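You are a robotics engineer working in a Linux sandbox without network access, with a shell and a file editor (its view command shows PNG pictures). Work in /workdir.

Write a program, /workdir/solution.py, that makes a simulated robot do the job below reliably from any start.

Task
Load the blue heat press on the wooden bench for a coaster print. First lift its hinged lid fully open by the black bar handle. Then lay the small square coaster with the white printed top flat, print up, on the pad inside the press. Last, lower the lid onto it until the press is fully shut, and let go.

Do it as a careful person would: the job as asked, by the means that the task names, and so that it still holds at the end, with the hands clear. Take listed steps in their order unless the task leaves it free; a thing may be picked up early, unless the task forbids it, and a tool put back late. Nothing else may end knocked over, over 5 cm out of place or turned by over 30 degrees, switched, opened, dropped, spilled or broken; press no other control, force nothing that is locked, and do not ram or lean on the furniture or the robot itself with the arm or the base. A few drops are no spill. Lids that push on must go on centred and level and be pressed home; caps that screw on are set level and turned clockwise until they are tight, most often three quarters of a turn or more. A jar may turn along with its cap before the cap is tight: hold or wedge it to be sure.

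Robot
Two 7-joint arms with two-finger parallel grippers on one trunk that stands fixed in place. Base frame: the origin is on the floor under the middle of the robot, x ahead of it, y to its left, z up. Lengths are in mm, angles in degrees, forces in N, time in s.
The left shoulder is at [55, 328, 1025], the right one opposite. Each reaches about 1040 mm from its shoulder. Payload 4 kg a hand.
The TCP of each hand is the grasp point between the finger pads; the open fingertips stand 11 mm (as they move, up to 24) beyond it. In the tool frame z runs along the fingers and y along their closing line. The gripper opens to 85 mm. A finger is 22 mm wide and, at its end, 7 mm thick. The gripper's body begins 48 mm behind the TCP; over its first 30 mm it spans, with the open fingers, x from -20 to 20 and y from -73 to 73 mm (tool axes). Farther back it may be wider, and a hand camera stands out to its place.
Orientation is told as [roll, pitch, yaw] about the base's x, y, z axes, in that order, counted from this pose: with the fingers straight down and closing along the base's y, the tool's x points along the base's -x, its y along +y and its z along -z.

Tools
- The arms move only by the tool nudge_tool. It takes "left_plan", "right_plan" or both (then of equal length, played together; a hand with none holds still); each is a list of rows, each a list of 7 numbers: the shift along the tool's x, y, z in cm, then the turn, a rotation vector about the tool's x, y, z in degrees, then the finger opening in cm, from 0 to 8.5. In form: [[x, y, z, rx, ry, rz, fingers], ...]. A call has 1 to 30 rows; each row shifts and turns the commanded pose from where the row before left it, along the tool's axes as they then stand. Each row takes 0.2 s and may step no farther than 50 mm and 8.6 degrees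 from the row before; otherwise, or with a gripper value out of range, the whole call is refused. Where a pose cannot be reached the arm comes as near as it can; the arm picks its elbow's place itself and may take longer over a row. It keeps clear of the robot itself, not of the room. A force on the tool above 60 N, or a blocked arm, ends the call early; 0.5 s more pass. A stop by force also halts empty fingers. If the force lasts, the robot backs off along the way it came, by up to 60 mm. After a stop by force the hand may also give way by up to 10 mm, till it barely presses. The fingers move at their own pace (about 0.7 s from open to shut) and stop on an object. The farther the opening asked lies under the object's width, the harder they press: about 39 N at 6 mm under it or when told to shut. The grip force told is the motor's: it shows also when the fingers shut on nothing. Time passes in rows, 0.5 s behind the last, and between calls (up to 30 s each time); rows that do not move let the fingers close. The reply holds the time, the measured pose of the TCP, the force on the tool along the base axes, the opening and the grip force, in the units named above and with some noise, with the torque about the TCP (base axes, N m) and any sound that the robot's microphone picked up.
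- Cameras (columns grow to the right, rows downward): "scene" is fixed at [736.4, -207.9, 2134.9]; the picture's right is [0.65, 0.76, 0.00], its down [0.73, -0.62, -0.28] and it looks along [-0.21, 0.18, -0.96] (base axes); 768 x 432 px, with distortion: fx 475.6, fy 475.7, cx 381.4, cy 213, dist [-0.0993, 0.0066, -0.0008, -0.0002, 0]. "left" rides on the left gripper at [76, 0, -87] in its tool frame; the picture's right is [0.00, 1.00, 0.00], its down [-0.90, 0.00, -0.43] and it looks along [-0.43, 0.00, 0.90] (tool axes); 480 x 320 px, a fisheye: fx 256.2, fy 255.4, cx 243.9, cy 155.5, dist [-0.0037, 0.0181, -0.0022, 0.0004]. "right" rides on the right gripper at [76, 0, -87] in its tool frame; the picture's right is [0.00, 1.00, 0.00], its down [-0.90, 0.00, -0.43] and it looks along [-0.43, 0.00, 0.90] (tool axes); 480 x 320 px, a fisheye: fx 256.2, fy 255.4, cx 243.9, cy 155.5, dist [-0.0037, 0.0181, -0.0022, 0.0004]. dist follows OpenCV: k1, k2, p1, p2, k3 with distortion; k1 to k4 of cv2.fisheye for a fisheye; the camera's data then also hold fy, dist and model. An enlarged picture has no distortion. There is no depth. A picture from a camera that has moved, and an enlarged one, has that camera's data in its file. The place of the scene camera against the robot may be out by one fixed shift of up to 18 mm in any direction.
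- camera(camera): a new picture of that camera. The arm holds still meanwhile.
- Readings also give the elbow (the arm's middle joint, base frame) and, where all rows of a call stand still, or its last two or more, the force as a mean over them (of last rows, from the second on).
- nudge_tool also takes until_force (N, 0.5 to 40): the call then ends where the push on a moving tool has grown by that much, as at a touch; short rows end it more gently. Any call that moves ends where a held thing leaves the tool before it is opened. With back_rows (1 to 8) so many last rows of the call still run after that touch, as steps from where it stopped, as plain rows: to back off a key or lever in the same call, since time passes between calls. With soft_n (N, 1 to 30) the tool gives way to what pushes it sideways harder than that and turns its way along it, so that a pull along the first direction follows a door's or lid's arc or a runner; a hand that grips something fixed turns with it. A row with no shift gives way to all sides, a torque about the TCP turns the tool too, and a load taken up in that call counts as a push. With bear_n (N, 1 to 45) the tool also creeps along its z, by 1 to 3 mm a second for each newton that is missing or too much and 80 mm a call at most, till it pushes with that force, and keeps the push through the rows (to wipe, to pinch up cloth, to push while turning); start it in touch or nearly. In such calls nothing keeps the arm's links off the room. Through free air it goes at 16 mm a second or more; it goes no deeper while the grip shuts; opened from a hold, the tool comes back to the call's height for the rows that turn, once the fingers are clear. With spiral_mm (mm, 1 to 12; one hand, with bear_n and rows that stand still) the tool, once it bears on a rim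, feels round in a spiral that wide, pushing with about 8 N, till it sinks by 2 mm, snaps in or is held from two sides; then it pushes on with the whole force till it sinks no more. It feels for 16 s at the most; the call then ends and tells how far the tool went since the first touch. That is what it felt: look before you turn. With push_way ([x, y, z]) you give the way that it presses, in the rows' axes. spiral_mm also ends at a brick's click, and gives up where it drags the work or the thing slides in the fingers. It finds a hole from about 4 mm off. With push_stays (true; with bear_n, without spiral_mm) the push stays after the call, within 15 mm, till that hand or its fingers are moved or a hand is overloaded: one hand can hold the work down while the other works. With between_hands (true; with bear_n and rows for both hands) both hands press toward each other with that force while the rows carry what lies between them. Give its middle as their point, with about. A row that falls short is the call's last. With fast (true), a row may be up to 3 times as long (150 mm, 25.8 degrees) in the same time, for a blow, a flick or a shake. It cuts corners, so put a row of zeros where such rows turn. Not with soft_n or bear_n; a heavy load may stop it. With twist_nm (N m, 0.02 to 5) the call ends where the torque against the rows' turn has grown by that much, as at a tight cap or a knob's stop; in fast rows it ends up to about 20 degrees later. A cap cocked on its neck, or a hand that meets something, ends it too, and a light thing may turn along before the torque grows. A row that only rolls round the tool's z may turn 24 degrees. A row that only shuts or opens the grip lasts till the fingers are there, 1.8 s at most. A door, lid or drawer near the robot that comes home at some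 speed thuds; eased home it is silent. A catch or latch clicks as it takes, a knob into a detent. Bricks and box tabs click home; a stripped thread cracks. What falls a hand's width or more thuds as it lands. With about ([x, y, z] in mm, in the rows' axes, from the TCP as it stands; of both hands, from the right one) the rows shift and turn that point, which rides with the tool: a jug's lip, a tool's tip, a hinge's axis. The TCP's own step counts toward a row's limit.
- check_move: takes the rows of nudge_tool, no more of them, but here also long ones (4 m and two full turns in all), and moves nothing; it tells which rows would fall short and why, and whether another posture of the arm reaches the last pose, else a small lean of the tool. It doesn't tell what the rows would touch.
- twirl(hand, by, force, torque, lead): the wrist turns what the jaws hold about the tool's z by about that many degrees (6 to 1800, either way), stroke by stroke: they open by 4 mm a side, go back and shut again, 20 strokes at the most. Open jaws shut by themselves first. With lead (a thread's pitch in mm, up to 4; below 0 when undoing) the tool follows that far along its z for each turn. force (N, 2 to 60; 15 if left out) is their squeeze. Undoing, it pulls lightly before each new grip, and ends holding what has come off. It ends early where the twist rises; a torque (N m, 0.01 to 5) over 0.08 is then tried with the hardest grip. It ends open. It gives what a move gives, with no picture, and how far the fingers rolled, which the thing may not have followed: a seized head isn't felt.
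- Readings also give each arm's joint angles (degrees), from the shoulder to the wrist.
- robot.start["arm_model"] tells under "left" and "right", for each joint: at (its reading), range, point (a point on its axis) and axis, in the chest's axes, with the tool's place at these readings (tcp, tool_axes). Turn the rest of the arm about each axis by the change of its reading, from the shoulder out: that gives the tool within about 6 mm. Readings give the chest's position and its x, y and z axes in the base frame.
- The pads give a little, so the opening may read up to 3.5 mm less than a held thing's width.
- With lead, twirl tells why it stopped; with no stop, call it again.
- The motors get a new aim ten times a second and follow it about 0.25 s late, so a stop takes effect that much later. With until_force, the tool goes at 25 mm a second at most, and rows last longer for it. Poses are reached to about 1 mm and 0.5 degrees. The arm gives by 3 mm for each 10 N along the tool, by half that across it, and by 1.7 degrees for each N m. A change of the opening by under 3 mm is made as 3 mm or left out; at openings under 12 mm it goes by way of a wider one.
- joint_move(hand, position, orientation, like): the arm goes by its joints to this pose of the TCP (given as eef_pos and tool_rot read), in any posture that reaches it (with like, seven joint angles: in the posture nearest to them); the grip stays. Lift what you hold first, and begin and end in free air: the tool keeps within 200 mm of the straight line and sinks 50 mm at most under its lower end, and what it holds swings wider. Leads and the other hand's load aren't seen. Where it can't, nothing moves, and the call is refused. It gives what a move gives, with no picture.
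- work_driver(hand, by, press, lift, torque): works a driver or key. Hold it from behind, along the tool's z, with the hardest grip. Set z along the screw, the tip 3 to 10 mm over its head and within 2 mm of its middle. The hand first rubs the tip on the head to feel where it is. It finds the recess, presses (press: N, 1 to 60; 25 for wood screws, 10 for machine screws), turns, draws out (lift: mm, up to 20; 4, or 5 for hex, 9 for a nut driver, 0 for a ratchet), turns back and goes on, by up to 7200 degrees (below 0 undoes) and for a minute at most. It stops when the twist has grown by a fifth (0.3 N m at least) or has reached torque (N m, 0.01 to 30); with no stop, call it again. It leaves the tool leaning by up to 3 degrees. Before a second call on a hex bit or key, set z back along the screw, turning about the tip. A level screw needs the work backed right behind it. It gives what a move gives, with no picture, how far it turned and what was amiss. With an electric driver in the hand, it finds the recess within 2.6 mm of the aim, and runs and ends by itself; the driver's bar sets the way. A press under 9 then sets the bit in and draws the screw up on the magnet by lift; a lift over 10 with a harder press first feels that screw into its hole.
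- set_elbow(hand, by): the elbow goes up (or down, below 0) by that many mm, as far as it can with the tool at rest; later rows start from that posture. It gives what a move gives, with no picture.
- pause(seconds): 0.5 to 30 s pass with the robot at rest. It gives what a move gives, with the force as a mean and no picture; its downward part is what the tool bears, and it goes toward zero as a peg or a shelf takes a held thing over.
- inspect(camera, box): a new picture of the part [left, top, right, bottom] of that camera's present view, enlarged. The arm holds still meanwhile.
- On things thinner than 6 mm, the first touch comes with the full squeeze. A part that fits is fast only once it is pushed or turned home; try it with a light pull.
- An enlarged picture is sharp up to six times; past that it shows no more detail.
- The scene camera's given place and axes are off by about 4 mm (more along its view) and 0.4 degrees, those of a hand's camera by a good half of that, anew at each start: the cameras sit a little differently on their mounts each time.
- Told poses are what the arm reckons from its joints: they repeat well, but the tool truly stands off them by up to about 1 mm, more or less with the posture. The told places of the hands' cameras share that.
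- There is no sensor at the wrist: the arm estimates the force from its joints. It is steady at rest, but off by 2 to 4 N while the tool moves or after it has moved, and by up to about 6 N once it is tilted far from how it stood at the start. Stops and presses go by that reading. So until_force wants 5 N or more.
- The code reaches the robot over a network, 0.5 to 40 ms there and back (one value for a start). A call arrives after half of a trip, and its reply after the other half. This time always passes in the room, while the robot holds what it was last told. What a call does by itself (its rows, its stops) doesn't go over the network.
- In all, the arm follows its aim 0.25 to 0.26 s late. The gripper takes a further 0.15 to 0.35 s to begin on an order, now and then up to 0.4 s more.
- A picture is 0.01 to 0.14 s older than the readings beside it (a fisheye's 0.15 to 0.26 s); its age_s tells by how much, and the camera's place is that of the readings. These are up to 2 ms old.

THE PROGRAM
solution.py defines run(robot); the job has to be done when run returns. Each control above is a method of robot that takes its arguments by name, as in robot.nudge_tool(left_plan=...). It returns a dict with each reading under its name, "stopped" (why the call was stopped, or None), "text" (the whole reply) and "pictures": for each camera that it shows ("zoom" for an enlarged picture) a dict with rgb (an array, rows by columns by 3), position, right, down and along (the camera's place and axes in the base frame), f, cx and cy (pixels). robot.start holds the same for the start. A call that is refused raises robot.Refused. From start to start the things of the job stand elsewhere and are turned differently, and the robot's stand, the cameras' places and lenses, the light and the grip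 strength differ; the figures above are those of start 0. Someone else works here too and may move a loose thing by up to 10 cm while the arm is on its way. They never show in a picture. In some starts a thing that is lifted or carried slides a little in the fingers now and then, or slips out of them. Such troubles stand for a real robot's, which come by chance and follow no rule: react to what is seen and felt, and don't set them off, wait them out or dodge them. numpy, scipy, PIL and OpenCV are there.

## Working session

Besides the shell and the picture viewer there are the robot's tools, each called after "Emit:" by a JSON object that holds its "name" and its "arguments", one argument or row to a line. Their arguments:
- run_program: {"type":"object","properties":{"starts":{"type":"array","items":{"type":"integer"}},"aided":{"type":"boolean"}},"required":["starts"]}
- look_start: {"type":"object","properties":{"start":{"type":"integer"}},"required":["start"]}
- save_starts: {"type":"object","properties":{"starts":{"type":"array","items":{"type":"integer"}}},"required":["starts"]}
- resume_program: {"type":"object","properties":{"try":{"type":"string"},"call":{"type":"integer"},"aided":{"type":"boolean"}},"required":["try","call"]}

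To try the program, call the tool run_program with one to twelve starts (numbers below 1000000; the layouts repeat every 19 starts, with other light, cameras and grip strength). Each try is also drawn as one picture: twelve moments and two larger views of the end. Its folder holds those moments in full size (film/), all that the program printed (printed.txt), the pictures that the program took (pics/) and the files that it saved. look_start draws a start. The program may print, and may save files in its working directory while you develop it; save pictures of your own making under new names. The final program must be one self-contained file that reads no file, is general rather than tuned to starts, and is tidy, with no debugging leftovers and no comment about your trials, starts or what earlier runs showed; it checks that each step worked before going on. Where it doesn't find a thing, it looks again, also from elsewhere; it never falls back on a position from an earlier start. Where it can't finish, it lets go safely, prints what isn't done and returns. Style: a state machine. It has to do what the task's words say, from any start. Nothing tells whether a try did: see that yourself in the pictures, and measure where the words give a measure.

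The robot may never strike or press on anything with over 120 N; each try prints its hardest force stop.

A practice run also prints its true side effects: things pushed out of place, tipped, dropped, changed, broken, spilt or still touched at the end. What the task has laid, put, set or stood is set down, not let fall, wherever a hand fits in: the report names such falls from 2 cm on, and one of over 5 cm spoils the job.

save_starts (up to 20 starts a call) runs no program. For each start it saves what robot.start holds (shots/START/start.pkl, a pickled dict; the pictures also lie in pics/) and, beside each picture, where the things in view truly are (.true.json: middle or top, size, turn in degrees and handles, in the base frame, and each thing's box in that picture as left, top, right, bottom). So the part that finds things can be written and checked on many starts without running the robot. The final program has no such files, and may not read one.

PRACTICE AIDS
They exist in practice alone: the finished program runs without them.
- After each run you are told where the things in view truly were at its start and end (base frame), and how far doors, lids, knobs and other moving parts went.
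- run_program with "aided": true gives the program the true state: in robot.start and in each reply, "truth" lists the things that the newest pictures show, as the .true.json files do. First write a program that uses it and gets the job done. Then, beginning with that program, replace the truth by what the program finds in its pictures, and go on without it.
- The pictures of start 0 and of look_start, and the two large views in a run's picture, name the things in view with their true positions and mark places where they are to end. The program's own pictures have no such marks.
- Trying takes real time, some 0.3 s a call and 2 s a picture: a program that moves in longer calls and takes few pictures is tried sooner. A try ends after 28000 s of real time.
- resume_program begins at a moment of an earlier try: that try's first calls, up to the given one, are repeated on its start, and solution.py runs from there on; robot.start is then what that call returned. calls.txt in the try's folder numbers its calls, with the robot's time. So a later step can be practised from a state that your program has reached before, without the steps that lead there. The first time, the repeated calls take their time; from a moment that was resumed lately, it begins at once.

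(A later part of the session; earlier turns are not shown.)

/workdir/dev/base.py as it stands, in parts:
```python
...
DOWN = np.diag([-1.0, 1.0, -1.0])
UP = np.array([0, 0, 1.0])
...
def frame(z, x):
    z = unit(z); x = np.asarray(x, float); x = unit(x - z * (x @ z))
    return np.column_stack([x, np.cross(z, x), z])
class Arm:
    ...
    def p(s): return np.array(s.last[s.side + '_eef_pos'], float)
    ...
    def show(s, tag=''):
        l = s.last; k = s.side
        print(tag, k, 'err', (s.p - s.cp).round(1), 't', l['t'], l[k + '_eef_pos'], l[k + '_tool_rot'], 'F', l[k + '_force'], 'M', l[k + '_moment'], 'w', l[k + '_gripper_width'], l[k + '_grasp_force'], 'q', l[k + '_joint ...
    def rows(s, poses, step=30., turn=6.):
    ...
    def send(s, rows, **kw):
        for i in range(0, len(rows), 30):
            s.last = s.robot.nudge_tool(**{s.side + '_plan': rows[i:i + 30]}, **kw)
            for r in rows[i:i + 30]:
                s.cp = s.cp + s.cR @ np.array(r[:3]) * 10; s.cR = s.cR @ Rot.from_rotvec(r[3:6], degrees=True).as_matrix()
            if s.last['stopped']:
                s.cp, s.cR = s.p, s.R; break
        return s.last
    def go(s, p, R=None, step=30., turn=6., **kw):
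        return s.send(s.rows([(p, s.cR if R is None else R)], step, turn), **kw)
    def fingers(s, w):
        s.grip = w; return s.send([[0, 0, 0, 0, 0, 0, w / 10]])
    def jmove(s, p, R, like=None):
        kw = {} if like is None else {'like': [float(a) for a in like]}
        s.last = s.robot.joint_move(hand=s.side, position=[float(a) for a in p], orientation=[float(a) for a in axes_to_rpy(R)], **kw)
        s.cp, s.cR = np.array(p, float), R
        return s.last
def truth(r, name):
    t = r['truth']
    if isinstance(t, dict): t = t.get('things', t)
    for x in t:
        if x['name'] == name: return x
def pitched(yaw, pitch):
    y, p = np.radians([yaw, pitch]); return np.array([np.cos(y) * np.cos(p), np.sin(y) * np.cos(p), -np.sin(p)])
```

```bash
cd /workdir; cat runs/008*/printed.txt | cut -c1-230 | head -24
```

```text
   coaster {'centre': [358.0, 269.0, 923.0], 'yaw': 49.0, 'tilt': 0}
[-20.78962859   0.35101066  50.54224109]
a left err [ 0.3  0.  -0.4] t 63.5 [324.0, 331.0, 983.2] [-89.9, 0.1, 31.8] F [-0.1, 1.2, -4.2] M [-0.48, -0.06, -0.19] w 4.8 25.8 q [71.8, -66.5, 130.5, 138.7, -34.8, 51.5, -118.0] stop None
a2 left err [0.  0.6 0. ] t 65.0 [373.7, 331.6, 1103.6] [-89.8, 0.1, 31.8] F [-0.3, 2.6, -4.8] M [-0.69, -0.01, -0.48] w 4.8 25.5 q [71.3, -48.4, 112.3, 133.6, -50.9, 61.4, -131.2] stop None
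b left err [ 1.2  0.3 -0.8] t 67.9 [570.4, 50.8, 1099.6] [-90.0, -0.2, 0.2] F [-2.4, 0.8, -3.8] M [-0.31, 0.28, -0.07] w 4.8 25.3 q [141.2, -61.2, 117.8, 93.8, -51.2, 54.1, -146.9] stop None
   coaster {'centre': [592.0, 1.0, 1099.0], 'yaw': 17.0, 'tilt': 0}
c left err [ 0.2  1.  -0.4] t 69.1 [569.4, 51.5, 1030.0] [-90.1, -0.1, 0.2] F [-1.9, -0.2, -4.2] M [-0.37, 0.14, -0.05] w 4.8 25.6 q [142.0, -68.9, 120.3, 95.1, -48.8, 51.8, -140.1] stop None
   coaster {'centre': [591.0, 2.0, 1029.0], 'yaw': 17.0, 'tilt': 0}
d left err [ 1.   0.8 -0.4] t 70.6 [570.2, -56.7, 1005.0] [-90.0, -0.2, 0.3] F [-1.0, 1.3, -3.9] M [-0.69, 0.09, -0.03] w 4.8 25.8 q [153.7, -74.0, 117.9, 93.8, -54.8, 40.2, -133.5] stop None
   coaster {'centre': [592.0, -107.0, 1004.0], 'yaw': 17.0, 'tilt': 0}
e left err [ 1.2  1.  -0.1] t 72.0 [570.4, -56.5, 995.3] [-90.1, -0.1, 0.3] F [-1.3, 1.5, -3.5] M [-0.39, 0.27, -0.13] w 4.8 24.8 q [153.7, -75.2, 118.2, 93.7, -54.5, 40.2, -132.6] stop None
   coaster {'centre': [592.0, -106.0, 995.0], 'yaw': 17.0, 'tilt': 0}
open left err [ 1.2  1.  -0.1] t 73.1 [570.4, -56.5, 995.3] [-90.1, -0.1, 0.3] F [-1.4, 1.4, -3.6] M [-0.37, 0.25, -0.13] w 22.0 0.0 q [153.7, -75.2, 118.2, 93.7, -54.5, 40.2, -132.6] stop None
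   coaster {'centre': [592.0, -106.0, 995.0], 'yaw': 17.0, 'tilt': 0}
out left err [ 1.5  1.7 -0.5] t 74.5 [570.7, 4.2, 994.9] [-90.0, -0.1, 0.4] F [-1.5, 0.1, -5.3] M [-0.57, 0.2, 0.04] w 22.0 0.0 q [147.3, -73.6, 120.4, 95.0, -50.8, 46.0, -134.9] stop None
   coaster {'centre': [592.0, -106.0, 995.0], 'yaw': 17.0, 'tilt': 0}
rolled left err [-12.1  30.6  -5.9] t 78.0 [579.9, -15.4, 1079.1] [-70.2, 30.9, 20.0] F [-0.9, 2.2, -3.6] M [-0.61, -0.09, -0.21] w 44.8 0.0 q [170.3, -35.3, 159.6, 97.4, -78.3, 59.0, -175.6] stop None
   coaster {'centre': [592.0, -106.0, 995.0], 'yaw': 17.0, 'tilt': 0}
low left err [-6.  14.1 26.5] t 79.1 [586.0, -94.8, 1059.1] [-70.2, 31.0, 20.0] F [-1.8, 1.4, -3.2] M [-0.5, 0.09, -0.05] w 44.8 0.0 q [170.9, -42.8, 143.9, 94.3, -76.7, 42.2, -175.5] stop None
touch left err [10.9  3.  35.8] t 82.0 [602.9, -105.9, 1045.4] [-70.2, 31.0, 20.0] F [-1.8, -0.2, -3.2] M [-0.36, -0.15, -0.1] w 44.8 0.1 q [173.2, -45.7, 145.3, 90.9, -76.2, 41.9, -175.7] stop None
[ 602.9        -112.97106781 1022.772583  ]
press left err [12.6  2.6 37.4] t 82.8 [604.6, -106.3, 1044.5] [-70.2, 31.0, 20.0] F [-2.0, -0.2, -2.8] M [-0.4, -0.03, -0.07] w 44.8 0.1 q [173.3, -46.0, 145.3, 90.5, -76.0, 41.9, -175.9] stop None
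drag left err [-19.6  10.6  48. ] t 85.1 [572.4, -168.3, 1055.1] [-70.1, 31.0, 20.0] F [-0.5, 0.5, -3.7] M [-0.32, 0.04, -0.33] w 44.8 0.1 q [175.7, -47.1, 135.7, 92.1, -78.2, 30.1, -174.3] stop None
   coaster {'centre': [592.0, -106.0, 995.0], 'yaw': 17.0, 'tilt': 0}
```

```bash
cd /workdir/dev; cat > e7.py <<'EOF'
def run(robot):
    L, Rr = Arm(robot, 'left'), Arm(robot, 'right')
    pv = np.array([820., -250, 1050]); edge = 350; py = -250
    def coaster(cam='right'):
        c = truth(robot.camera(camera=cam), 'wood coaster'); print('   coaster', c and {k: c[k] for k in ('centre', 'yaw', 'tilt')}); return c
    c = coaster(); P = np.array(c['centre'])
    zt = pitched(-50, 58); H = frame(zt, np.cross(zt, UP))
    L.grip = 0
    L.go(L.cp + [0, 0, 100]); L.jmove(P + [-20, 60, 110], H, [-10, 50, -30, 80, -40, 70, -110]); L.show('turned'); coaster('left')
    tip = 24 * zt + 7 * H[:, 1]; print(tip)
    L.go(P + [0, -20, 15] - tip); L.show('low')
    L.go(P + [0, -20, -8] - tip, step=2, until_force=6); L.show('touch'); print(L.p + tip)
    L.go(L.cp - [0, 0, 2.5]); L.show('press')
    L.go(L.cp + [0, -70, 0], step=8); L.show('drag'); coaster()
    L.go(L.cp + [0, -70, 0], step=8); L.show('drag'); coaster()
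    L.go(L.cp + [0, 0, 10], step=5); L.go(L.cp + [-80, 150, 70]); L.show('away'); coaster('left'); coaster()
    L.go([450, 250, 1150]); L.show('park')
    h = pv + [-320, -40, 65]
    z = pitched(0, 32); n = np.cross(z, [0, 1, 0]); 
    def rolled(r): return frame(z, np.array([0, 1, 0]) * np.cos(np.radians(r)) + n * np.sin(np.radians(r)))
    R = rolled(50)
    def at(a): return pv + Rot.from_euler('y', a, degrees=True).apply(h - pv)
    Rr.grip = 78
    Rr.go([pv[0] - 400, py - 40, 1420], R); Rr.go(at(60) - 90 * z); robot.camera(camera='right'); Rr.go(at(60), step=15); Rr.fingers(63); Rr.show('in')
    prev = 60
    for a in (40, 8, 4, 3, 2, 1, 0, -1, -2):
        Rr.send(Rr.rows([(at(b), R) for b in np.linspace(prev, a, 2 + (prev - a) // 2)[1:]])); Rr.show(a); prev = a
        r = robot.camera(camera='right'); print('   lid', truth(r, 'heat press lid')['now'], at(a).round(1), Rr.last['text'].split('\n')[-1][:80])
    Rr.go(at(0.5), R); Rr.fingers(80); Rr.go(Rr.p - 90 * z, R); Rr.show('clear'); robot.camera(camera='right')
EOF
cat base.py e7.py > ../solution.py; grep -n . ../runs/008_start4/calls.txt | sed -n '44,53p'
```

```text
44:44 70.6 s camera
45:45 72.0 s nudge_tool
46:46 72.0 s camera
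47:47 73.1 s nudge_tool
48:48 73.1 s camera
49:49 74.5 s nudge_tool
50:50 74.5 s camera
51:51 75.6 s nudge_tool
52:52 78.0 s nudge_tool
53:53 78.0 s camera
```

Emit:
{"name": "resume_program", "arguments": {
  "try": "runs/008_start4",
  "call": 50,
  "aided": true
}}

```text
start 4: the program ran to its end; ended at 126 s after 43 calls; force stops 0; side effects: none; picture: runs/009_start4/film.png
truly, at the start (base frame, mm): heat press lid middle [612.0, -250.0, 1024.0], turned to -0.0 degrees (shut 0.0, open 60.0); wood coaster middle [487.0, 34.0, 902.0], turned 81.0 degrees; steel tumbler middle [460.0, 400.0, 965.0], turned 0.0 degrees; heat press power switch middle [403.0, -130.0, 948.0], turned to -20.0 degrees (shut -20.0, open 20.0); heat press middle [650.0, -250.0, 975.0], turned -90.0 degrees; tumbler press power switch middle [663.0, 445.0, 959.0], turned to -20.0 degrees (shut -20.0, open 20.0); steel tumbler middle [460.0, 700.0, 965.0], turned 0.0 degrees; tumbler press middle [740.0, 532.0, 975.0], turned -90.0 degrees
truly, at the end (base frame, mm): heat press lid middle [612.0, -250.0, 1025.0], turned to 0.1 degrees (shut 0.0, open 60.0); wood coaster middle [588.0, -242.0, 994.0], turned 23.0 degrees; heat press pad top [600.0, -250.0, 992.0], turned -90.0 degrees; heat press power switch middle [403.0, -130.0, 948.0], turned to -20.0 degrees (shut -20.0, open 20.0); heat press middle [650.0, -250.0, 975.0], turned -90.0 degrees; tumbler press power switch middle [663.0, 445.0, 959.0], turned to -20.0 degrees (shut -20.0, open 20.0); tumbler press middle [740.0, 532.0, 975.0], turned -90.0 degrees
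truly, parts that move: heat press lid turns from 0 (shut) to 60 (open) degrees: -0 at the start, -0 to 59.6 on the way, 0.1 at the end; heat press power switch turns from -20 (shut) to 20 (open) degrees: -20 at the start, -20 to -20 on the way, -20 at the end; tumbler press power switch turns from -20 (shut) to 20 (open) degrees: -20 at the start, -20 to -20 on the way, -20 at the end; resin cabinet top drawer slides from 0 (shut) to 380 (open) mm: 0 at the start, 0 to 0 on the way, 0 at the end
]]
8 right err [-0.1  0.1 -0.6] t 114.6 [512.1, -289.9, 1158.3] [45.8, 40.3, -122.3] F [1.0, -1.8, 0.5] M [-0.14, -0.27, -0.03] w 63.6 0.8 q [-4.3, -13.8, -11.9, 124.0, 21.5, 12.9, 12.9] stop None
   lid 8.1 [ 512.2 -290.  1158.9] chest axes: [[1.0, 0.0, 0.0], [0.0, 1.0, 0.0], [0.0, 0.0, 1.0]]
4 right err [ 0.2  0.1 -1.3] t 116.5 [505.5, -289.9, 1135.9] [45.6, 40.1, -122.4] F [-1.0, -2.0, -4.4] M [-0.23, -0.2, -0.07] w 63.6 0.9 q [-9.4, -13.6, -16.3, 127.8, 24.0, 8.7, 9.9] stop None
   lid 3.8 [ 505.3 -290.  1137.2] chest axes: [[1.0, 0.0, 0.0], [0.0, 1.0, 0.0001], [0.0, -0.0001, 1.0]]
3 right err [ 0.6  0.9 -0.3] t 117.4 [504.4, -289.1, 1131.4] [45.7, 40.3, -122.3] F [0.1, -0.5, -2.4] M [-0.09, -0.11, -0.05] w 63.6 0.2 q [-11.1, -13.5, -17.7, 128.7, 24.5, 7.4, 9.1] stop None
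   lid 3.0 [ 503.8 -290.  1131.7] chest axes: [[1.0, 0.0, 0.0], [0.0, 1.0, 0.0], [0.0, 0.0, 1.0]]
2 right err [ 0.2  0.3 -1.2] t 118.2 [502.7, -289.7, 1124.9] [45.6, 40.2, -122.4] F [-0.9, 0.1, -4.9] M [-0.14, -0.18, -0.12] w 64.0 1.9 q [-12.9, -13.3, -19.2, 129.7, 25.1, 6.1, 8.5] stop None
   lid 1.9 [ 502.5 -290.  1126.1] chest axes: [[1.0, 0.0, 0.0], [0.0, 1.0, 0.0], [0.0, 0.0, 1.0]]
1 right err [ 0.2  0.1 -1.6] t 118.9 [501.4, -289.9, 1119.0] [45.7, 40.1, -122.2] F [-1.1, -0.1, -6.7] M [-0.22, -0.21, -0.09] w 64.0 1.7 q [-15.7, -13.2, -21.5, 130.7, 25.8, 4.7, 7.7] stop None
   lid 0.7 [ 501.2 -290.  1120.6] chest axes: [[1.0, 0.0, -0.0001], [0.0, 1.0, 0.0], [0.0001, 0.0, 1.0]]
0 right err [0.8 0.3 1.5] t 119.7 [500.8, -289.7, 1116.5] [46.0, 40.3, -122.1] F [-0.2, -0.7, -2.8] M [-0.15, -0.24, -0.17] w 63.6 0.3 q [-17.4, -13.2, -22.9, 131.4, 26.1, 3.5, 7.3] stop None
   lid 0.4 [ 500. -290. 1115.] heard: click
-1 right err [2.  0.8 4.1] t 120.4 [500.9, -289.2, 1113.5] [46.2, 40.5, -122.0] F [1.2, -1.3, 2.7] M [-0.18, -0.37, -0.06] w 64.0 1.5 q [-20.2, -13.1, -25.3, 132.0, 26.4, 2.2, 6.7] stop None
   lid 0.1 [ 498.9 -290.  1109.4] chest axes: [[1.0, 0.0, 0.0], [0.0, 1.0, 0.0], [0.0, 0.0, 1.0]]
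-2 right err [3.  0.9 8.8] t 121.2 [500.9, -289.1, 1112.6] [47.0, 40.5, -121.4] F [2.3, -2.0, 9.2] M [-0.33, -0.37, -0.04] w 65.2 4.5 q [-23.0, -13.2, -27.6, 132.5, 26.7, 0.9, 6.5] stop None
   lid 0.1 [ 497.9 -290.  1103.8] chest axes: [[1.0, 0.0, 0.0001], [0.0, 1.0, -0.0001], [-0.0001, 0.0001, 1.0]]
clear right err [ 0.3 -0.2 -1.1] t 125.8 [424.4, -290.1, 1161.5] [45.7, 40.4, -122.1] F [-0.1, -2.1, -0.8] M [0.02, -0.33, 0.1] w 80.8 0.1 q [4.6, -28.2, -7.1, 130.7, 19.8, 21.5, 13.0] stop None
```

```bash
cd /workdir; cat runs/009*/printed.txt | cut -c1-200 | head -20
```

```text
   coaster {'centre': [592.0, -106.0, 995.0], 'yaw': 17.0, 'tilt': 0}
turned left err [-0.1  0.4 -0.1] t 84.4 [571.9, -45.6, 1104.9] [-32.0, -0.3, 40.3] F [1.2, -0.4, -1.1] M [0.05, 0.27, -0.07] w 0.0 22.8 q [4.4, 30.1, -47.7, 73.8, -157.8, -53.3, -90.1] stop None
   coaster {'centre': [592.0, -106.0, 995.0], 'yaw': 17.0, 'tilt': 0}
[  4.35920923  -5.19510326 -24.06258916]
low left err [ 0.2 -0.5  0.3] t 85.8 [587.8, -121.3, 1034.4] [-31.9, -0.3, 40.2] F [-0.4, 1.0, 0.2] M [-0.22, 0.21, -0.18] w 0.0 22.6 q [16.8, 39.0, -41.0, 70.7, -150.4, -47.4, -98.2] stop None
touch left err [0. 0. 0.] t 88.7 [587.9, -120.3, 1019.2] [-31.9, -0.3, 40.3] F [0.3, 0.8, 1.7] M [-0.09, 0.02, -0.08] w 0.0 22.5 q [16.6, 39.5, -40.5, 72.7, -149.8, -45.0, -99.0] stop stopped in row 1
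[ 592.25920923 -125.49510326  995.13741084]
press left err [-0.2 -0.7  2.4] t 89.5 [587.7, -121.0, 1019.1] [-32.2, -0.3, 40.3] F [0.1, 1.0, 4.1] M [-0.13, 0.08, 0.01] w 0.0 21.8 q [16.6, 39.4, -40.4, 73.0, -149.6, -44.5, -99.2] stop None
drag left err [-0.6  0.6  2.4] t 91.8 [587.3, -189.7, 1019.1] [-32.0, -0.3, 40.3] F [-0.4, 2.5, 2.0] M [-0.16, 0.28, -0.31] w 0.0 22.4 q [26.5, 44.9, -37.7, 61.3, -147.2, -50.1, -102.5] stop None
   coaster {'centre': [589.0, -173.0, 994.0], 'yaw': 23.0, 'tilt': 0}
drag left err [-1.   1.2  2.5] t 94.1 [586.9, -259.1, 1019.2] [-32.0, -0.3, 40.3] F [0.1, 1.8, 3.7] M [-0.13, 0.15, -0.23] w 0.0 22.5 q [36.0, 52.1, -35.8, 45.5, -145.3, -57.3, -103.1] stop None
   coaster {'centre': [588.0, -242.0, 994.0], 'yaw': 23.0, 'tilt': 0}
away left err [-0.2  1.5 -1. ] t 97.0 [507.7, -108.8, 1095.7] [-32.3, 0.1, 39.8] F [1.1, 0.6, -0.9] M [-0.01, 0.15, -0.07] w 0.0 23.0 q [14.4, 27.8, -45.6, 78.4, -154.1, -50.1, -101.8] stop None
   coaster {'centre': [588.0, -242.0, 995.0], 'yaw': 23.0, 'tilt': 0}
   coaster {'centre': [588.0, -242.0, 995.0], 'yaw': 23.0, 'tilt': 0}
park left err [ 2.1  2.4 -2.3] t 100.2 [452.1, 252.4, 1147.7] [-32.3, 0.1, 39.8] F [0.8, 0.9, -1.1] M [-0.21, 0.23, -0.23] w 0.0 22.6 q [-75.5, 38.1, -115.1, 98.1, -151.9, -66.8, -78.4] stop None
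in right err [-0.7  1.3 -1.6] t 107.9 [715.6, -288.7, 1358.0] [45.6, 40.2, -122.2] F [-1.6, 1.0, -3.7] M [-0.2, -0.31, -0.13] w 64.0 2.0 q [4.6, 13.0, -1.6, 60.7, 7.2, 48.9, 32.5] stop None
40 right err [-0.5 -0.3  3.4] t 110.6 [616.1, -290.3, 1308.9] [46.3, 40.4, -122.0] F [0.0, -0.6, 1.8] M [-0.29, -0.37, -0.16] w 64.0 1.4 q [5.1, -2.3, -2.4, 87.6, 10.7, 37.2, 27.6] stop None
   lid 40.7 [ 616.6 -290.  1305.5] chest axes: [[1.0, 0.0, 0.0], [0.0, 1.0, 0.0], [0.0, 0.0, 1.0]]
8 right err [-0.1  0.1 -0.6] t 114.6 [512.1, -289.9, 1158.3] [45.8, 40.3, -122.3] F [1.0, -1.8, 0.5] M [-0.14, -0.27, -0.03] w 63.6 0.8 q [-4.3, -13.8, -11.9, 124.0, 21.5, 12.9, 12.9] stop None
```

```bash
cd /workdir/dev; cat > e8.py <<'EOF'
def run(robot):
    L, Rr = Arm(robot, 'left'), Arm(robot, 'right')
    lid = truth(robot.start, 'heat press lid'); h = np.array(lid['handles'][0]); pv = np.array(lid['pivot'])
    edge = pv[0] - 470; py = pv[1]
    P = np.array(truth(robot.start, 'wood coaster')['centre'])
    Rr.go([Rr.p[0], Rr.p[1], 1220])
    V = frame(pitched(0, 55), UP)
    Rr.send(Rr.rows([([400, -330, 1250], frame(pitched(0, 65), [0, -1, 0])), ([h[0] - 80, py, 1280], V)], 45, 8)); Rr.show('view')
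    robot.camera(camera='right')
    z = pitched(0, 32); n = np.cross(z, [0, 1, 0]); 
    def rolled(r): return frame(z, np.array([0, 1, 0]) * np.cos(np.radians(r)) + n * np.sin(np.radians(r)))
    R = rolled(50); h[1] -= 40
    Rr.go(h - 90 * z, R, 40, 8); Rr.show('pre'); robot.camera(camera='right')
    Rr.go(h, R, step=15); Rr.fingers(63)
    def at(a): return pv + Rot.from_euler('y', a, degrees=True).apply(h - pv)
    Rr.send(Rr.rows([(at(b), R) for b in np.linspace(0, 61, 30)[1:]])); Rr.show('lifted')
    Rr.fingers(76); Rr.go(Rr.cp - 90 * z, R); Rr.show('clear'); robot.camera(camera='right')
    Rr.go([pv[0] - 420, py - 40, 1400]); Rr.show('back')
    Rr.grip = 85
    Rr.go([pv[0] - 440, py + 20, 1250], V); Rr.show('watch'); robot.camera(camera='right')
    robot.camera(camera='scene')
    L.go([P[0] + 20, P[1], 1100], DOWN); L.show('over'); robot.camera(camera='left')
    L.go([edge + 120, 280, 1100], DOWN); L.show('edge'); robot.camera(camera='left')
EOF
cat base.py e8.py > ../solution.py
```

```text
(no output)
```

Emit:
{"name": "run_program", "arguments": {
  "starts": [0,2,6,10,13,14],
  "aided": true
}}

```text
start 0: the program ran to its end; ended at 30 s after 19 calls; force stops 0; side effects: none; picture: runs/010_start0/film.png
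truly, at the start (base frame, mm): heat press lid middle [712.0, -200.0, 1024.0], turned to -0.0 degrees (shut 0.0, open 60.0); wood coaster middle [541.0, 315.0, 902.0], turned 160.0 degrees; steel tumbler middle [560.0, 450.0, 965.0], turned 0.0 degrees; heat press power switch middle [503.0, -80.0, 948.0], turned to -20.0 degrees (shut -20.0, open 20.0); heat press middle [750.0, -200.0, 975.0], turned -90.0 degrees
truly, at the end (base frame, mm): heat press lid middle [793.0, -200.0, 1217.0], turned to 59.7 degrees (shut 0.0, open 60.0); wood coaster middle [541.0, 315.0, 902.0], turned 160.0 degrees; heat press pad top [700.0, -200.0, 992.0], turned -90.0 degrees; steel tumbler middle [560.0, 450.0, 965.0], turned 0.0 degrees; heat press power switch middle [503.0, -80.0, 948.0], turned to -20.0 degrees (shut -20.0, open 20.0); tumbler press power switch middle [763.0, 495.0, 959.0], turned to -20.0 degrees (shut -20.0, open 20.0); tumbler press middle [840.0, 582.0, 975.0], turned -90.0 degrees; heat press middle [750.0, -200.0, 975.0], turned -90.0 degrees
truly, parts that move: heat press lid turns from 0 (shut) to 60 (open) degrees: -0 at the start, -0 to 60 on the way, 59.7 at the end; heat press power switch turns from -20 (shut) to 20 (open) degrees: -20 at the start, -20 to -20 on the way, -20 at the end; tumbler press power switch turns from -20 (shut) to 20 (open) degrees: -20 at the start, -20 to -20 on the way, -20 at the end
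view right err [-0.7  0.5  0. ] t 6.9 [519.3, -199.5, 1280.0] [0.2, 35.0, -180.0] F [0.5, 1.0, 1.1] M [-0.39, 0.08, 0.0] w 85.2 0.1 q [-34.9, 6.4, -68.1, 71.0, 24.2, 76.4, -30.9] stop None
pre right err [-0.6 -0.3 -0.2] t 8.7 [523.1, -240.3, 1162.5] [45.7, 40.6, -122.4] F [-0.6, 2.4, -0.3] M [-0.33, -0.16, -0.17] w 85.2 0.1 q [-34.0, -14.3, -43.9, 120.0, 9.6, 13.7, 17.4] stop None
lifted right err [-3.7 -0.5 -3.4] t 18.4 [818.0, -240.5, 1358.0] [45.1, 39.9, -122.1] F [-13.9, 3.0, -7.4] M [-0.84, 0.1, 0.12] w 64.8 6.7 q [-161.2, -35.1, -138.5, 28.4, -29.3, 63.8, 43.3] stop None
clear right err [-0.5 -0.4 -0.4] t 22.3 [744.9, -240.4, 1408.7] [46.0, 40.5, -122.2] F [1.5, 1.4, -0.3] M [-0.3, -0.04, -0.11] w 76.4 0.1 q [-152.4, -25.7, -133.3, 36.5, -25.5, 65.2, 43.3] stop None
back right err [-0.9 -0.9  1. ] t 24.7 [499.1, -240.9, 1401.0] [46.2, 40.7, -121.9] F [2.7, 4.0, 0.2] M [-0.42, 0.21, -0.48] w 76.4 0.0 q [-107.2, 14.4, -147.6, 77.7, 43.0, 66.6, 2.6] stop None
watch right err [-0.  -0.2  0.5] t 26.9 [480.0, -180.2, 1250.5] [0.0, 34.9, 179.8] F [0.5, 1.3, 1.8] M [-0.32, 0.14, -0.01] w 85.2 0.0 q [-107.4, 2.7, -137.9, 81.2, 19.7, 70.7, -31.7] stop None
over left err [ 0.5  0.7 -0.6] t 29.1 [561.5, 315.7, 1099.4] [0.1, 0.1, 0.0] F [0.3, 0.7, 0.0] M [-0.21, -0.13, -0.22] w 85.2 0.0 q [-149.6, -38.5, -110.0, 60.7, -36.5, 101.5, -153.6] stop None
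edge left err [0.1 0.1 0.1] t 30.2 [570.1, 280.1, 1100.1] [0.2, 0.0, -0.1] F [-0.7, -0.5, -0.4] M [0.06, -0.16, -0.1] w 85.2 0.0 q [-147.0, -40.1, -109.5, 58.0, -38.3, 102.9, -157.8] stop None

start 2: the program ran to its end; ended at 31 s after 19 calls; force stops 0; side effects: none; picture: runs/010_start2/film.png
truly, at the start (base frame, mm): heat press lid middle [662.0, -250.0, 1024.0], turned to -0.0 degrees (shut 0.0, open 60.0); wood coaster middle [637.0, 282.0, 902.0], turned 22.0 degrees; steel tumbler middle [510.0, 400.0, 965.0], turned 0.0 degrees; heat press power switch middle [453.0, -130.0, 948.0], turned to -20.0 degrees (shut -20.0, open 20.0); heat press middle [700.0, -250.0, 975.0], turned -90.0 degrees; tumbler press power switch middle [713.0, 445.0, 959.0], turned to -20.0 degrees (shut -20.0, open 20.0); steel tumbler middle [510.0, 700.0, 965.0], turned 0.0 degrees
truly, at the end (base frame, mm): heat press lid middle [743.0, -250.0, 1217.0], turned to 59.8 degrees (shut 0.0, open 60.0); wood coaster middle [637.0, 282.0, 902.0], turned 22.0 degrees; heat press pad top [650.0, -250.0, 992.0], turned -90.0 degrees; steel tumbler middle [510.0, 400.0, 965.0], turned 0.0 degrees; tumbler press power switch middle [713.0, 445.0, 959.0], turned to -20.0 degrees (shut -20.0, open 20.0); heat press power switch middle [453.0, -130.0, 948.0], turned to -20.0 degrees (shut -20.0, open 20.0); tumbler press middle [790.0, 532.0, 975.0], turned -90.0 degrees; heat press middle [700.0, -250.0, 975.0], turned -90.0 degrees; tumbler press clamp middle [741.0, 648.0, 993.0], turned to 100.0 degrees (shut 0.0, open 100.0); steel tumbler middle [510.0, 700.0, 965.0], turned 0.0 degrees
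truly, parts that move: heat press lid turns from 0 (shut) to 60 (open) degrees: -0 at the start, -0 to 60 on the way, 59.8 at the end; heat press power switch turns from -20 (shut) to 20 (open) degrees: -20 at the start, -20 to -20 on the way, -20 at the end; tumbler press power switch turns from -20 (shut) to 20 (open) degrees: -20 at the start, -20 to -20 on the way, -20 at the end; tumbler press clamp turns from 0 (shut) to 100 (open) degrees: 100 at the start, 100 to 100 on the way, 100 at the end
view right err [-0.5  1.   0.2] t 6.7 [469.5, -249.0, 1280.2] [0.1, 35.1, -179.9] F [-2.2, -0.2, -1.8] M [-0.04, -0.57, -0.16] w 85.1 0.2 q [-36.0, -9.8, -41.1, 79.6, -2.6, 72.8, -6.8] stop None
pre right err [-0.5  0.7  1.1] t 8.4 [473.2, -289.3, 1163.8] [45.8, 40.4, -122.1] F [-0.7, 0.9, 0.6] M [0.06, -0.21, -0.33] w 85.1 0.1 q [-14.6, -21.3, -17.6, 126.6, -7.0, 15.9, 40.6] stop None
lifted right err [-2.8 -0.7 -3.1] t 17.8 [768.9, -290.7, 1358.3] [45.6, 39.8, -122.1] F [-11.6, -1.1, -5.9] M [-0.33, -0.26, 0.06] w 64.4 4.4 q [-14.4, 25.7, -41.1, 47.2, 34.9, 56.7, 21.8] stop None
clear right err [ 0.3  0.1 -0.5] t 21.3 [695.7, -289.9, 1408.6] [46.1, 40.6, -122.1] F [-2.0, -0.7, 0.6] M [0.18, -0.34, -0.17] w 76.4 0.0 q [-19.8, 16.4, -43.2, 50.7, 28.7, 60.5, 23.0] stop None
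back right err [ 0.4 -0.8  0.6] t 24.4 [450.4, -290.8, 1400.6] [46.1, 40.6, -122.1] F [-0.9, -1.0, -0.9] M [0.18, -0.4, 0.03] w 76.4 0.0 q [-33.3, -23.2, -19.2, 82.5, -19.4, 62.0, 51.2] stop None
watch right err [ 0.4 -0.6  1.1] t 26.6 [430.4, -230.6, 1251.1] [0.3, 35.0, -179.8] F [-1.2, -1.2, 1.3] M [0.08, -0.19, 0.09] w 85.1 0.0 q [-54.4, -23.3, -43.8, 88.6, -21.2, 73.2, 7.9] stop None
over left err [ 0.1  0.1 -1.2] t 29.2 [657.1, 282.1, 1098.8] [0.2, 0.3, 0.1] F [-0.7, 0.7, 1.0] M [-0.29, 0.01, 0.09] w 85.1 0.1 q [-164.5, -50.8, -116.4, 27.6, -49.0, 113.9, -168.5] stop None
edge left err [-0.1  0.3 -0.7] t 30.9 [519.9, 280.3, 1099.3] [0.0, -0.1, 0.0] F [-0.5, -1.1, 1.1] M [0.12, -0.06, 0.12] w 85.1 0.0 q [-138.2, -34.6, -105.4, 69.8, -33.6, 98.1, -155.8] stop None

start 6: the program ran to its end; ended at 30 s after 19 calls; force stops 0; side effects: none; picture: runs/010_start6/film.png
truly, at the start (base frame, mm): heat press lid middle [712.0, -200.0, 1024.0], turned to -0.0 degrees (shut 0.0, open 60.0); wood coaster middle [507.0, 88.0, 902.0], turned 155.0 degrees; steel tumbler middle [560.0, 450.0, 965.0], turned 0.0 degrees; heat press power switch middle [503.0, -80.0, 948.0], turned to -20.0 degrees (shut -20.0, open 20.0); heat press middle [750.0, -200.0, 975.0], turned -90.0 degrees
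truly, at the end (base frame, mm): heat press lid middle [793.0, -200.0, 1217.0], turned to 59.7 degrees (shut 0.0, open 60.0); wood coaster middle [507.0, 88.0, 902.0], turned 155.0 degrees; heat press pad top [700.0, -200.0, 992.0], turned -90.0 degrees; steel tumbler middle [560.0, 450.0, 965.0], turned 0.0 degrees; heat press power switch middle [503.0, -80.0, 948.0], turned to -20.0 degrees (shut -20.0, open 20.0); tumbler press power switch middle [763.0, 495.0, 959.0], turned to -20.0 degrees (shut -20.0, open 20.0); heat press middle [750.0, -200.0, 975.0], turned -90.0 degrees; tumbler press middle [840.0, 582.0, 975.0], turned -90.0 degrees
truly, parts that move: heat press lid turns from 0 (shut) to 60 (open) degrees: -0 at the start, -0 to 60 on the way, 59.7 at the end; heat press power switch turns from -20 (shut) to 20 (open) degrees: -20 at the start, -20 to -20 on the way, -20 at the end; tumbler press power switch turns from -20 (shut) to 20 (open) degrees: -20 at the start, -20 to -20 on the way, -20 at the end
view right err [0.2 0.3 0.2] t 6.8 [520.2, -199.7, 1280.2] [0.0, 34.7, -179.9] F [1.5, -1.9, -3.1] M [0.24, -0.29, 0.32] w 85.2 0.1 q [-34.3, 6.6, -67.5, 70.6, 24.0, 76.7, -30.6] stop None
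pre right err [-0.7 -0.7  0.1] t 8.6 [523.0, -240.7, 1162.8] [45.7, 40.3, -122.4] F [3.5, 0.0, -3.7] M [0.16, -0.36, 0.17] w 85.2 0.1 q [-33.6, -14.2, -43.5, 119.7, 10.0, 14.1, 17.3] stop None
lifted right err [-4.1  0.1 -2.4] t 17.9 [817.6, -239.9, 1359.0] [45.4, 39.9, -121.9] F [-10.7, -1.5, -10.4] M [-0.23, -0.34, 0.65] w 64.8 6.5 q [-161.0, -35.0, -138.7, 28.8, -29.0, 63.4, 43.4] stop None
clear right err [ 0.  -0.7 -0.7] t 21.2 [745.4, -240.7, 1408.4] [45.8, 40.5, -122.4] F [1.1, -1.3, -4.8] M [0.05, -0.53, 0.19] w 76.3 0.2 q [-152.8, -25.8, -133.7, 36.1, -25.3, 65.5, 43.2] stop None
back right err [ 0.2 -0.7  0.3] t 23.6 [500.2, -240.7, 1400.3] [46.0, 40.5, -122.2] F [2.2, -0.6, -4.2] M [0.15, -0.61, 0.11] w 76.3 0.0 q [-110.6, 13.8, -149.1, 77.5, 40.9, 65.8, 4.0] stop None
watch right err [ 0.4 -1.1  0.2] t 25.7 [480.4, -181.1, 1250.2] [-0.1, 35.0, 179.8] F [2.1, -0.8, -1.6] M [0.14, -0.1, 0.34] w 85.2 0.0 q [-112.9, 2.9, -142.8, 81.5, 19.3, 70.4, -31.2] stop None
over left err [-0.5 -0.1 -1.7] t 28.2 [526.5, 87.9, 1098.3] [0.3, 0.1, 0.0] F [-1.7, -1.2, 1.6] M [-0.04, -0.35, 0.0] w 85.2 0.1 q [-125.2, -47.1, -95.8, 54.4, -50.4, 109.7, -175.5] stop None
edge left err [-0.6  0.  -0.3] t 30.2 [569.4, 280.0, 1099.7] [-0.2, 0.0, -0.1] F [-2.6, -1.7, 1.0] M [0.04, -0.55, 0.07] w 85.2 0.0 q [-145.0, -44.7, -97.3, 58.2, -47.1, 107.5, -152.9] stop None

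start 10: the program ran to its end; ended at 31 s after 19 calls; force stops 0; side effects: none; picture: runs/010_start10/film.png
truly, at the start (base frame, mm): heat press lid middle [712.0, -200.0, 1024.0], turned to -0.0 degrees (shut 0.0, open 60.0); wood coaster middle [684.0, 334.0, 902.0], turned 154.0 degrees; steel tumbler middle [560.0, 450.0, 965.0], turned 0.0 degrees; heat press power switch middle [503.0, -80.0, 948.0], turned to -20.0 degrees (shut -20.0, open 20.0); heat press middle [750.0, -200.0, 975.0], turned -90.0 degrees
truly, at the end (base frame, mm): heat press lid middle [793.0, -200.0, 1217.0], turned to 59.7 degrees (shut 0.0, open 60.0); wood coaster middle [684.0, 334.0, 902.0], turned 154.0 degrees; heat press pad top [700.0, -200.0, 992.0], turned -90.0 degrees; steel tumbler middle [560.0, 450.0, 965.0], turned 0.0 degrees; heat press power switch middle [503.0, -80.0, 948.0], turned to -20.0 degrees (shut -20.0, open 20.0); tumbler press power switch middle [763.0, 495.0, 959.0], turned to -20.0 degrees (shut -20.0, open 20.0); heat press middle [750.0, -200.0, 975.0], turned -90.0 degrees; tumbler press middle [840.0, 582.0, 975.0], turned -90.0 degrees
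truly, parts that move: heat press lid turns from 0 (shut) to 60 (open) degrees: -0 at the start, -0 to 60 on the way, 59.7 at the end; heat press power switch turns from -20 (shut) to 20 (open) degrees: -20 at the start, -20 to -20 on the way, -20 at the end; tumbler press power switch turns from -20 (shut) to 20 (open) degrees: -20 at the start, -20 to -20 on the way, -20 at the end; tumbler press clamp turns from 0 (shut) to 100 (open) degrees: 100 at the start, 100 to 100 on the way, 100 at the end
view right err [-0.3  0.2 -0.3] t 6.8 [519.7, -199.8, 1279.7] [0.1, 35.0, -179.8] F [-2.0, -1.9, 0.3] M [0.16, -0.05, -0.05] w 85.1 0.1 q [-35.0, 6.2, -67.7, 71.1, 23.6, 76.1, -30.3] stop None
pre right err [ 0.1 -0.3  0.9] t 8.8 [523.8, -240.3, 1163.6] [45.8, 40.4, -122.2] F [-2.6, -3.1, -2.2] M [0.22, -0.36, 0.13] w 85.1 0.0 q [-34.0, -14.2, -43.9, 119.7, 9.9, 14.0, 17.4] stop None
lifted right err [-2.3 -0.2 -3.9] t 18.2 [819.4, -240.2, 1357.5] [45.6, 39.8, -121.9] F [-15.9, -1.8, -9.7] M [-0.24, -0.39, 0.24] w 64.2 5.2 q [-160.9, -35.2, -138.4, 28.8, -29.0, 63.2, 43.4] stop None
clear right err [ 0.2 -0.3 -0.7] t 21.4 [745.6, -240.3, 1408.4] [45.9, 40.5, -122.1] F [-2.4, -0.8, -2.8] M [-0.02, -0.4, -0.07] w 76.4 0.1 q [-152.8, -25.8, -133.6, 36.3, -25.7, 65.3, 43.6] stop None
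back right err [ 0.  -1.   1.3] t 23.8 [500.0, -241.0, 1401.3] [46.2, 40.7, -121.9] F [-1.1, -2.0, -3.3] M [0.04, -0.39, -0.12] w 76.4 0.0 q [-106.8, 14.4, -147.2, 77.5, 42.9, 66.5, 2.8] stop None
watch right err [-0.3 -0.   0.4] t 25.9 [479.7, -180.0, 1250.4] [0.2, 35.0, -179.8] F [-1.1, -1.3, -1.3] M [0.08, -0.11, 0.13] w 85.1 0.1 q [-109.8, 2.9, -140.3, 81.5, 19.8, 70.5, -31.5] stop None
over left err [-25.7   0.4   0.7] t 29.0 [678.3, 334.4, 1100.7] [0.0, 0.1, 0.0] F [-0.8, -0.9, -0.4] M [-0.16, -0.11, 0.2] w 85.1 0.1 q [-175.8, -54.1, -120.0, 14.3, -52.5, 118.0, -170.1] stop None
edge left err [-25.8   0.1   0.5] t 30.8 [544.2, 280.1, 1100.5] [0.0, -0.1, -0.1] F [-1.0, -1.2, -0.2] M [-0.05, -0.25, -0.07] w 85.1 0.0 q [-142.1, -37.9, -105.7, 64.3, -37.0, 101.0, -155.7] stop None

start 13: the program ran to its end; ended at 30 s after 19 calls; force stops 0; side effects: none; picture: runs/010_start13/film.png
truly, at the start (base frame, mm): heat press lid middle [612.0, -150.0, 1024.0], turned to -0.0 degrees (shut 0.0, open 60.0); wood coaster middle [422.0, 198.0, 902.0], turned -31.0 degrees; steel tumbler middle [460.0, 500.0, 965.0], turned 0.0 degrees; heat press power switch middle [403.0, -30.0, 948.0], turned to -20.0 degrees (shut -20.0, open 20.0); heat press middle [650.0, -150.0, 975.0], turned -90.0 degrees; tumbler press power switch middle [663.0, 545.0, 959.0], turned to -20.0 degrees (shut -20.0, open 20.0)
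truly, at the end (base frame, mm): heat press lid middle [693.0, -150.0, 1217.0], turned to 59.8 degrees (shut 0.0, open 60.0); wood coaster middle [422.0, 198.0, 902.0], turned -31.0 degrees; heat press pad top [600.0, -150.0, 992.0], turned -90.0 degrees; steel tumbler middle [460.0, 500.0, 965.0], turned 0.0 degrees; heat press power switch middle [403.0, -30.0, 948.0], turned to -20.0 degrees (shut -20.0, open 20.0); tumbler press power switch middle [663.0, 545.0, 959.0], turned to -20.0 degrees (shut -20.0, open 20.0); heat press middle [650.0, -150.0, 975.0], turned -90.0 degrees; tumbler press middle [740.0, 632.0, 975.0], turned -90.0 degrees
truly, parts that move: heat press lid turns from 0 (shut) to 60 (open) degrees: -0 at the start, -0 to 60 on the way, 59.8 at the end; heat press power switch turns from -20 (shut) to 20 (open) degrees: -20 at the start, -20 to -20 on the way, -20 at the end; tumbler press power switch turns from -20 (shut) to 20 (open) degrees: -20 at the start, -20 to -20 on the way, -20 at the end
view right err [ 0.  -0.6  0.6] t 6.7 [420.0, -150.6, 1280.6] [0.1, 34.9, 179.9] F [-0.1, -1.8, 1.2] M [0.3, 0.26, 0.07] w 85.2 0.1 q [-38.4, -14.0, -57.6, 77.8, 0.7, 76.9, -22.0] stop None
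pre right err [-0.7  0.   0.4] t 8.5 [423.0, -190.0, 1163.1] [45.9, 40.3, -122.2] F [-1.2, -3.0, 2.0] M [0.4, 0.36, 0.36] w 85.2 0.0 q [-19.4, -28.7, -40.5, 124.7, 10.9, 24.2, 5.5] stop None
lifted right err [-3.5  0.6 -3.1] t 17.8 [718.2, -189.4, 1358.3] [45.5, 39.8, -122.0] F [-10.8, -4.0, -5.9] M [-0.08, 0.42, 0.62] w 64.5 4.6 q [-12.3, 26.4, -64.1, 53.5, 60.9, 66.1, 1.1] stop None
clear right err [-0.3 -0.1  0.3] t 21.5 [645.1, -190.1, 1409.4] [46.1, 40.6, -121.8] F [0.5, -2.1, 0.7] M [0.19, 0.36, 0.2] w 76.5 0.0 q [-17.7, 17.5, -67.2, 54.8, 53.6, 70.0, 2.7] stop None
back right err [ 0.2 -0.9  0.2] t 24.5 [400.2, -190.9, 1400.2] [45.8, 40.5, -122.2] F [0.6, -2.1, 1.1] M [0.13, 0.39, 0.13] w 76.5 0.2 q [-25.0, -27.5, -30.8, 80.4, -5.4, 65.5, 29.2] stop None
watch right err [-0.5 -0.1  0.8] t 26.6 [379.5, -130.1, 1250.8] [0.1, 34.9, 180.0] F [-1.1, -1.8, 0.6] M [0.28, 0.23, 0.07] w 85.2 0.0 q [-47.7, -29.0, -51.0, 85.6, -18.7, 77.3, -8.5] stop None
over left err [ 0.3 -0.2 -0.2] t 28.5 [442.3, 197.8, 1099.8] [0.2, 0.1, 0.1] F [0.6, 1.9, -0.6] M [-0.42, 0.11, 0.0] w 85.2 0.0 q [-113.6, -31.9, -93.2, 80.7, -31.9, 96.2, -164.1] stop None
edge left err [-0.3  0.5 -0.2] t 29.8 [469.7, 280.5, 1099.8] [-0.1, 0.0, 0.0] F [1.8, -0.4, 1.7] M [-0.09, 0.1, 0.01] w 85.2 0.1 q [-127.9, -30.7, -97.5, 79.4, -30.7, 95.3, -154.0] stop None

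start 14: the program ran to its end; ended at 31 s after 19 calls; force stops 0; side effects: none; picture: runs/010_start14/film.png
truly, at the start (base frame, mm): heat press lid middle [662.0, -150.0, 1024.0], turned to -0.0 degrees (shut 0.0, open 60.0); wood coaster middle [620.0, 376.0, 902.0], turned -44.0 degrees; steel tumbler middle [510.0, 500.0, 965.0], turned 0.0 degrees; heat press power switch middle [453.0, -30.0, 948.0], turned to -20.0 degrees (shut -20.0, open 20.0); heat press middle [700.0, -150.0, 975.0], turned -90.0 degrees; tumbler press power switch middle [713.0, 545.0, 959.0], turned to -20.0 degrees (shut -20.0, open 20.0)
truly, at the end (base frame, mm): heat press lid middle [743.0, -150.0, 1217.0], turned to 59.8 degrees (shut 0.0, open 60.0); wood coaster middle [620.0, 376.0, 902.0], turned -44.0 degrees; heat press pad top [650.0, -150.0, 992.0], turned -90.0 degrees; steel tumbler middle [510.0, 500.0, 965.0], turned 0.0 degrees; heat press power switch middle [453.0, -30.0, 948.0], turned to -20.0 degrees (shut -20.0, open 20.0); tumbler press power switch middle [713.0, 545.0, 959.0], turned to -20.0 degrees (shut -20.0, open 20.0); heat press middle [700.0, -150.0, 975.0], turned -90.0 degrees; tumbler press middle [790.0, 632.0, 975.0], turned -90.0 degrees
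truly, parts that move: heat press lid turns from 0 (shut) to 60 (open) degrees: -0 at the start, -0 to 60 on the way, 59.8 at the end; heat press power switch turns from -20 (shut) to 20 (open) degrees: -20 at the start, -20 to -20 on the way, -20 at the end; tumbler press power switch turns from -20 (shut) to 20 (open) degrees: -20 at the start, -20 to -20 on the way, -20 at the end; tumbler press clamp turns from 0 (shut) to 100 (open) degrees: 100 at the start, 100 to 100 on the way, 100 at the end
view right err [-0.9  0.6 -0.3] t 6.8 [469.1, -149.4, 1279.7] [-0.1, 34.7, -179.7] F [0.2, -0.7, 2.3] M [-0.19, 0.26, 0.31] w 85.3 0.0 q [-41.2, 3.5, -82.5, 73.2, 25.4, 79.2, -38.8] stop None
pre right err [-1.2 -0.4  0.3] t 8.8 [472.5, -190.4, 1163.0] [45.7, 40.4, -122.1] F [2.4, -0.1, 3.2] M [-0.19, 0.69, 0.56] w 85.3 0.0 q [-26.3, -20.8, -46.3, 121.4, 19.6, 20.2, -0.6] stop None
lifted right err [-3.2  1.  -2.9] t 18.1 [768.5, -189.0, 1358.5] [45.5, 39.9, -122.0] F [-6.1, -1.4, -1.9] M [-0.27, 0.55, 0.61] w 64.5 3.3 q [-145.6, -29.3, -131.0, 41.6, -23.9, 58.6, 40.2] stop None
clear right err [-1.5  0.5  0.4] t 21.4 [693.9, -189.5, 1409.5] [45.9, 40.4, -121.9] F [2.1, -0.9, 2.6] M [0.11, 0.51, 0.43] w 76.4 0.1 q [-135.1, -21.2, -125.0, 45.1, -18.1, 62.7, 38.0] stop None
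back right err [-0.2 -0.4  0.6] t 23.9 [449.8, -190.4, 1400.6] [46.0, 40.6, -121.7] F [3.4, -0.9, 3.4] M [-0.04, 0.82, 0.51] w 76.4 0.1 q [-85.8, 15.8, -148.8, 78.4, 57.1, 80.5, -12.6] stop None
watch right err [-0.7 -0.9  0.5] t 26.2 [429.3, -130.9, 1250.5] [-0.1, 34.9, 179.9] F [1.4, 0.8, 2.6] M [-0.28, 0.35, 0.25] w 85.3 0.0 q [-86.7, 4.6, -133.9, 82.2, 28.6, 76.8, -47.2] stop None
over left err [ 0.3  0.7 -0.7] t 28.8 [640.3, 376.7, 1099.3] [0.0, 0.3, 0.1] F [-0.3, 1.0, 1.3] M [-0.21, -0.07, 0.04] w 85.3 0.1 q [-170.0, -48.1, -116.1, 35.5, -45.4, 111.0, -156.1] stop None
edge left err [0.6 0.  0. ] t 30.5 [520.6, 280.0, 1100.0] [0.0, -0.2, 0.1] F [1.1, 1.4, 1.7] M [-0.22, 0.13, -0.02] w 85.3 0.1 q [-138.5, -34.1, -106.5, 69.7, -32.9, 97.7, -156.5] stop None
```

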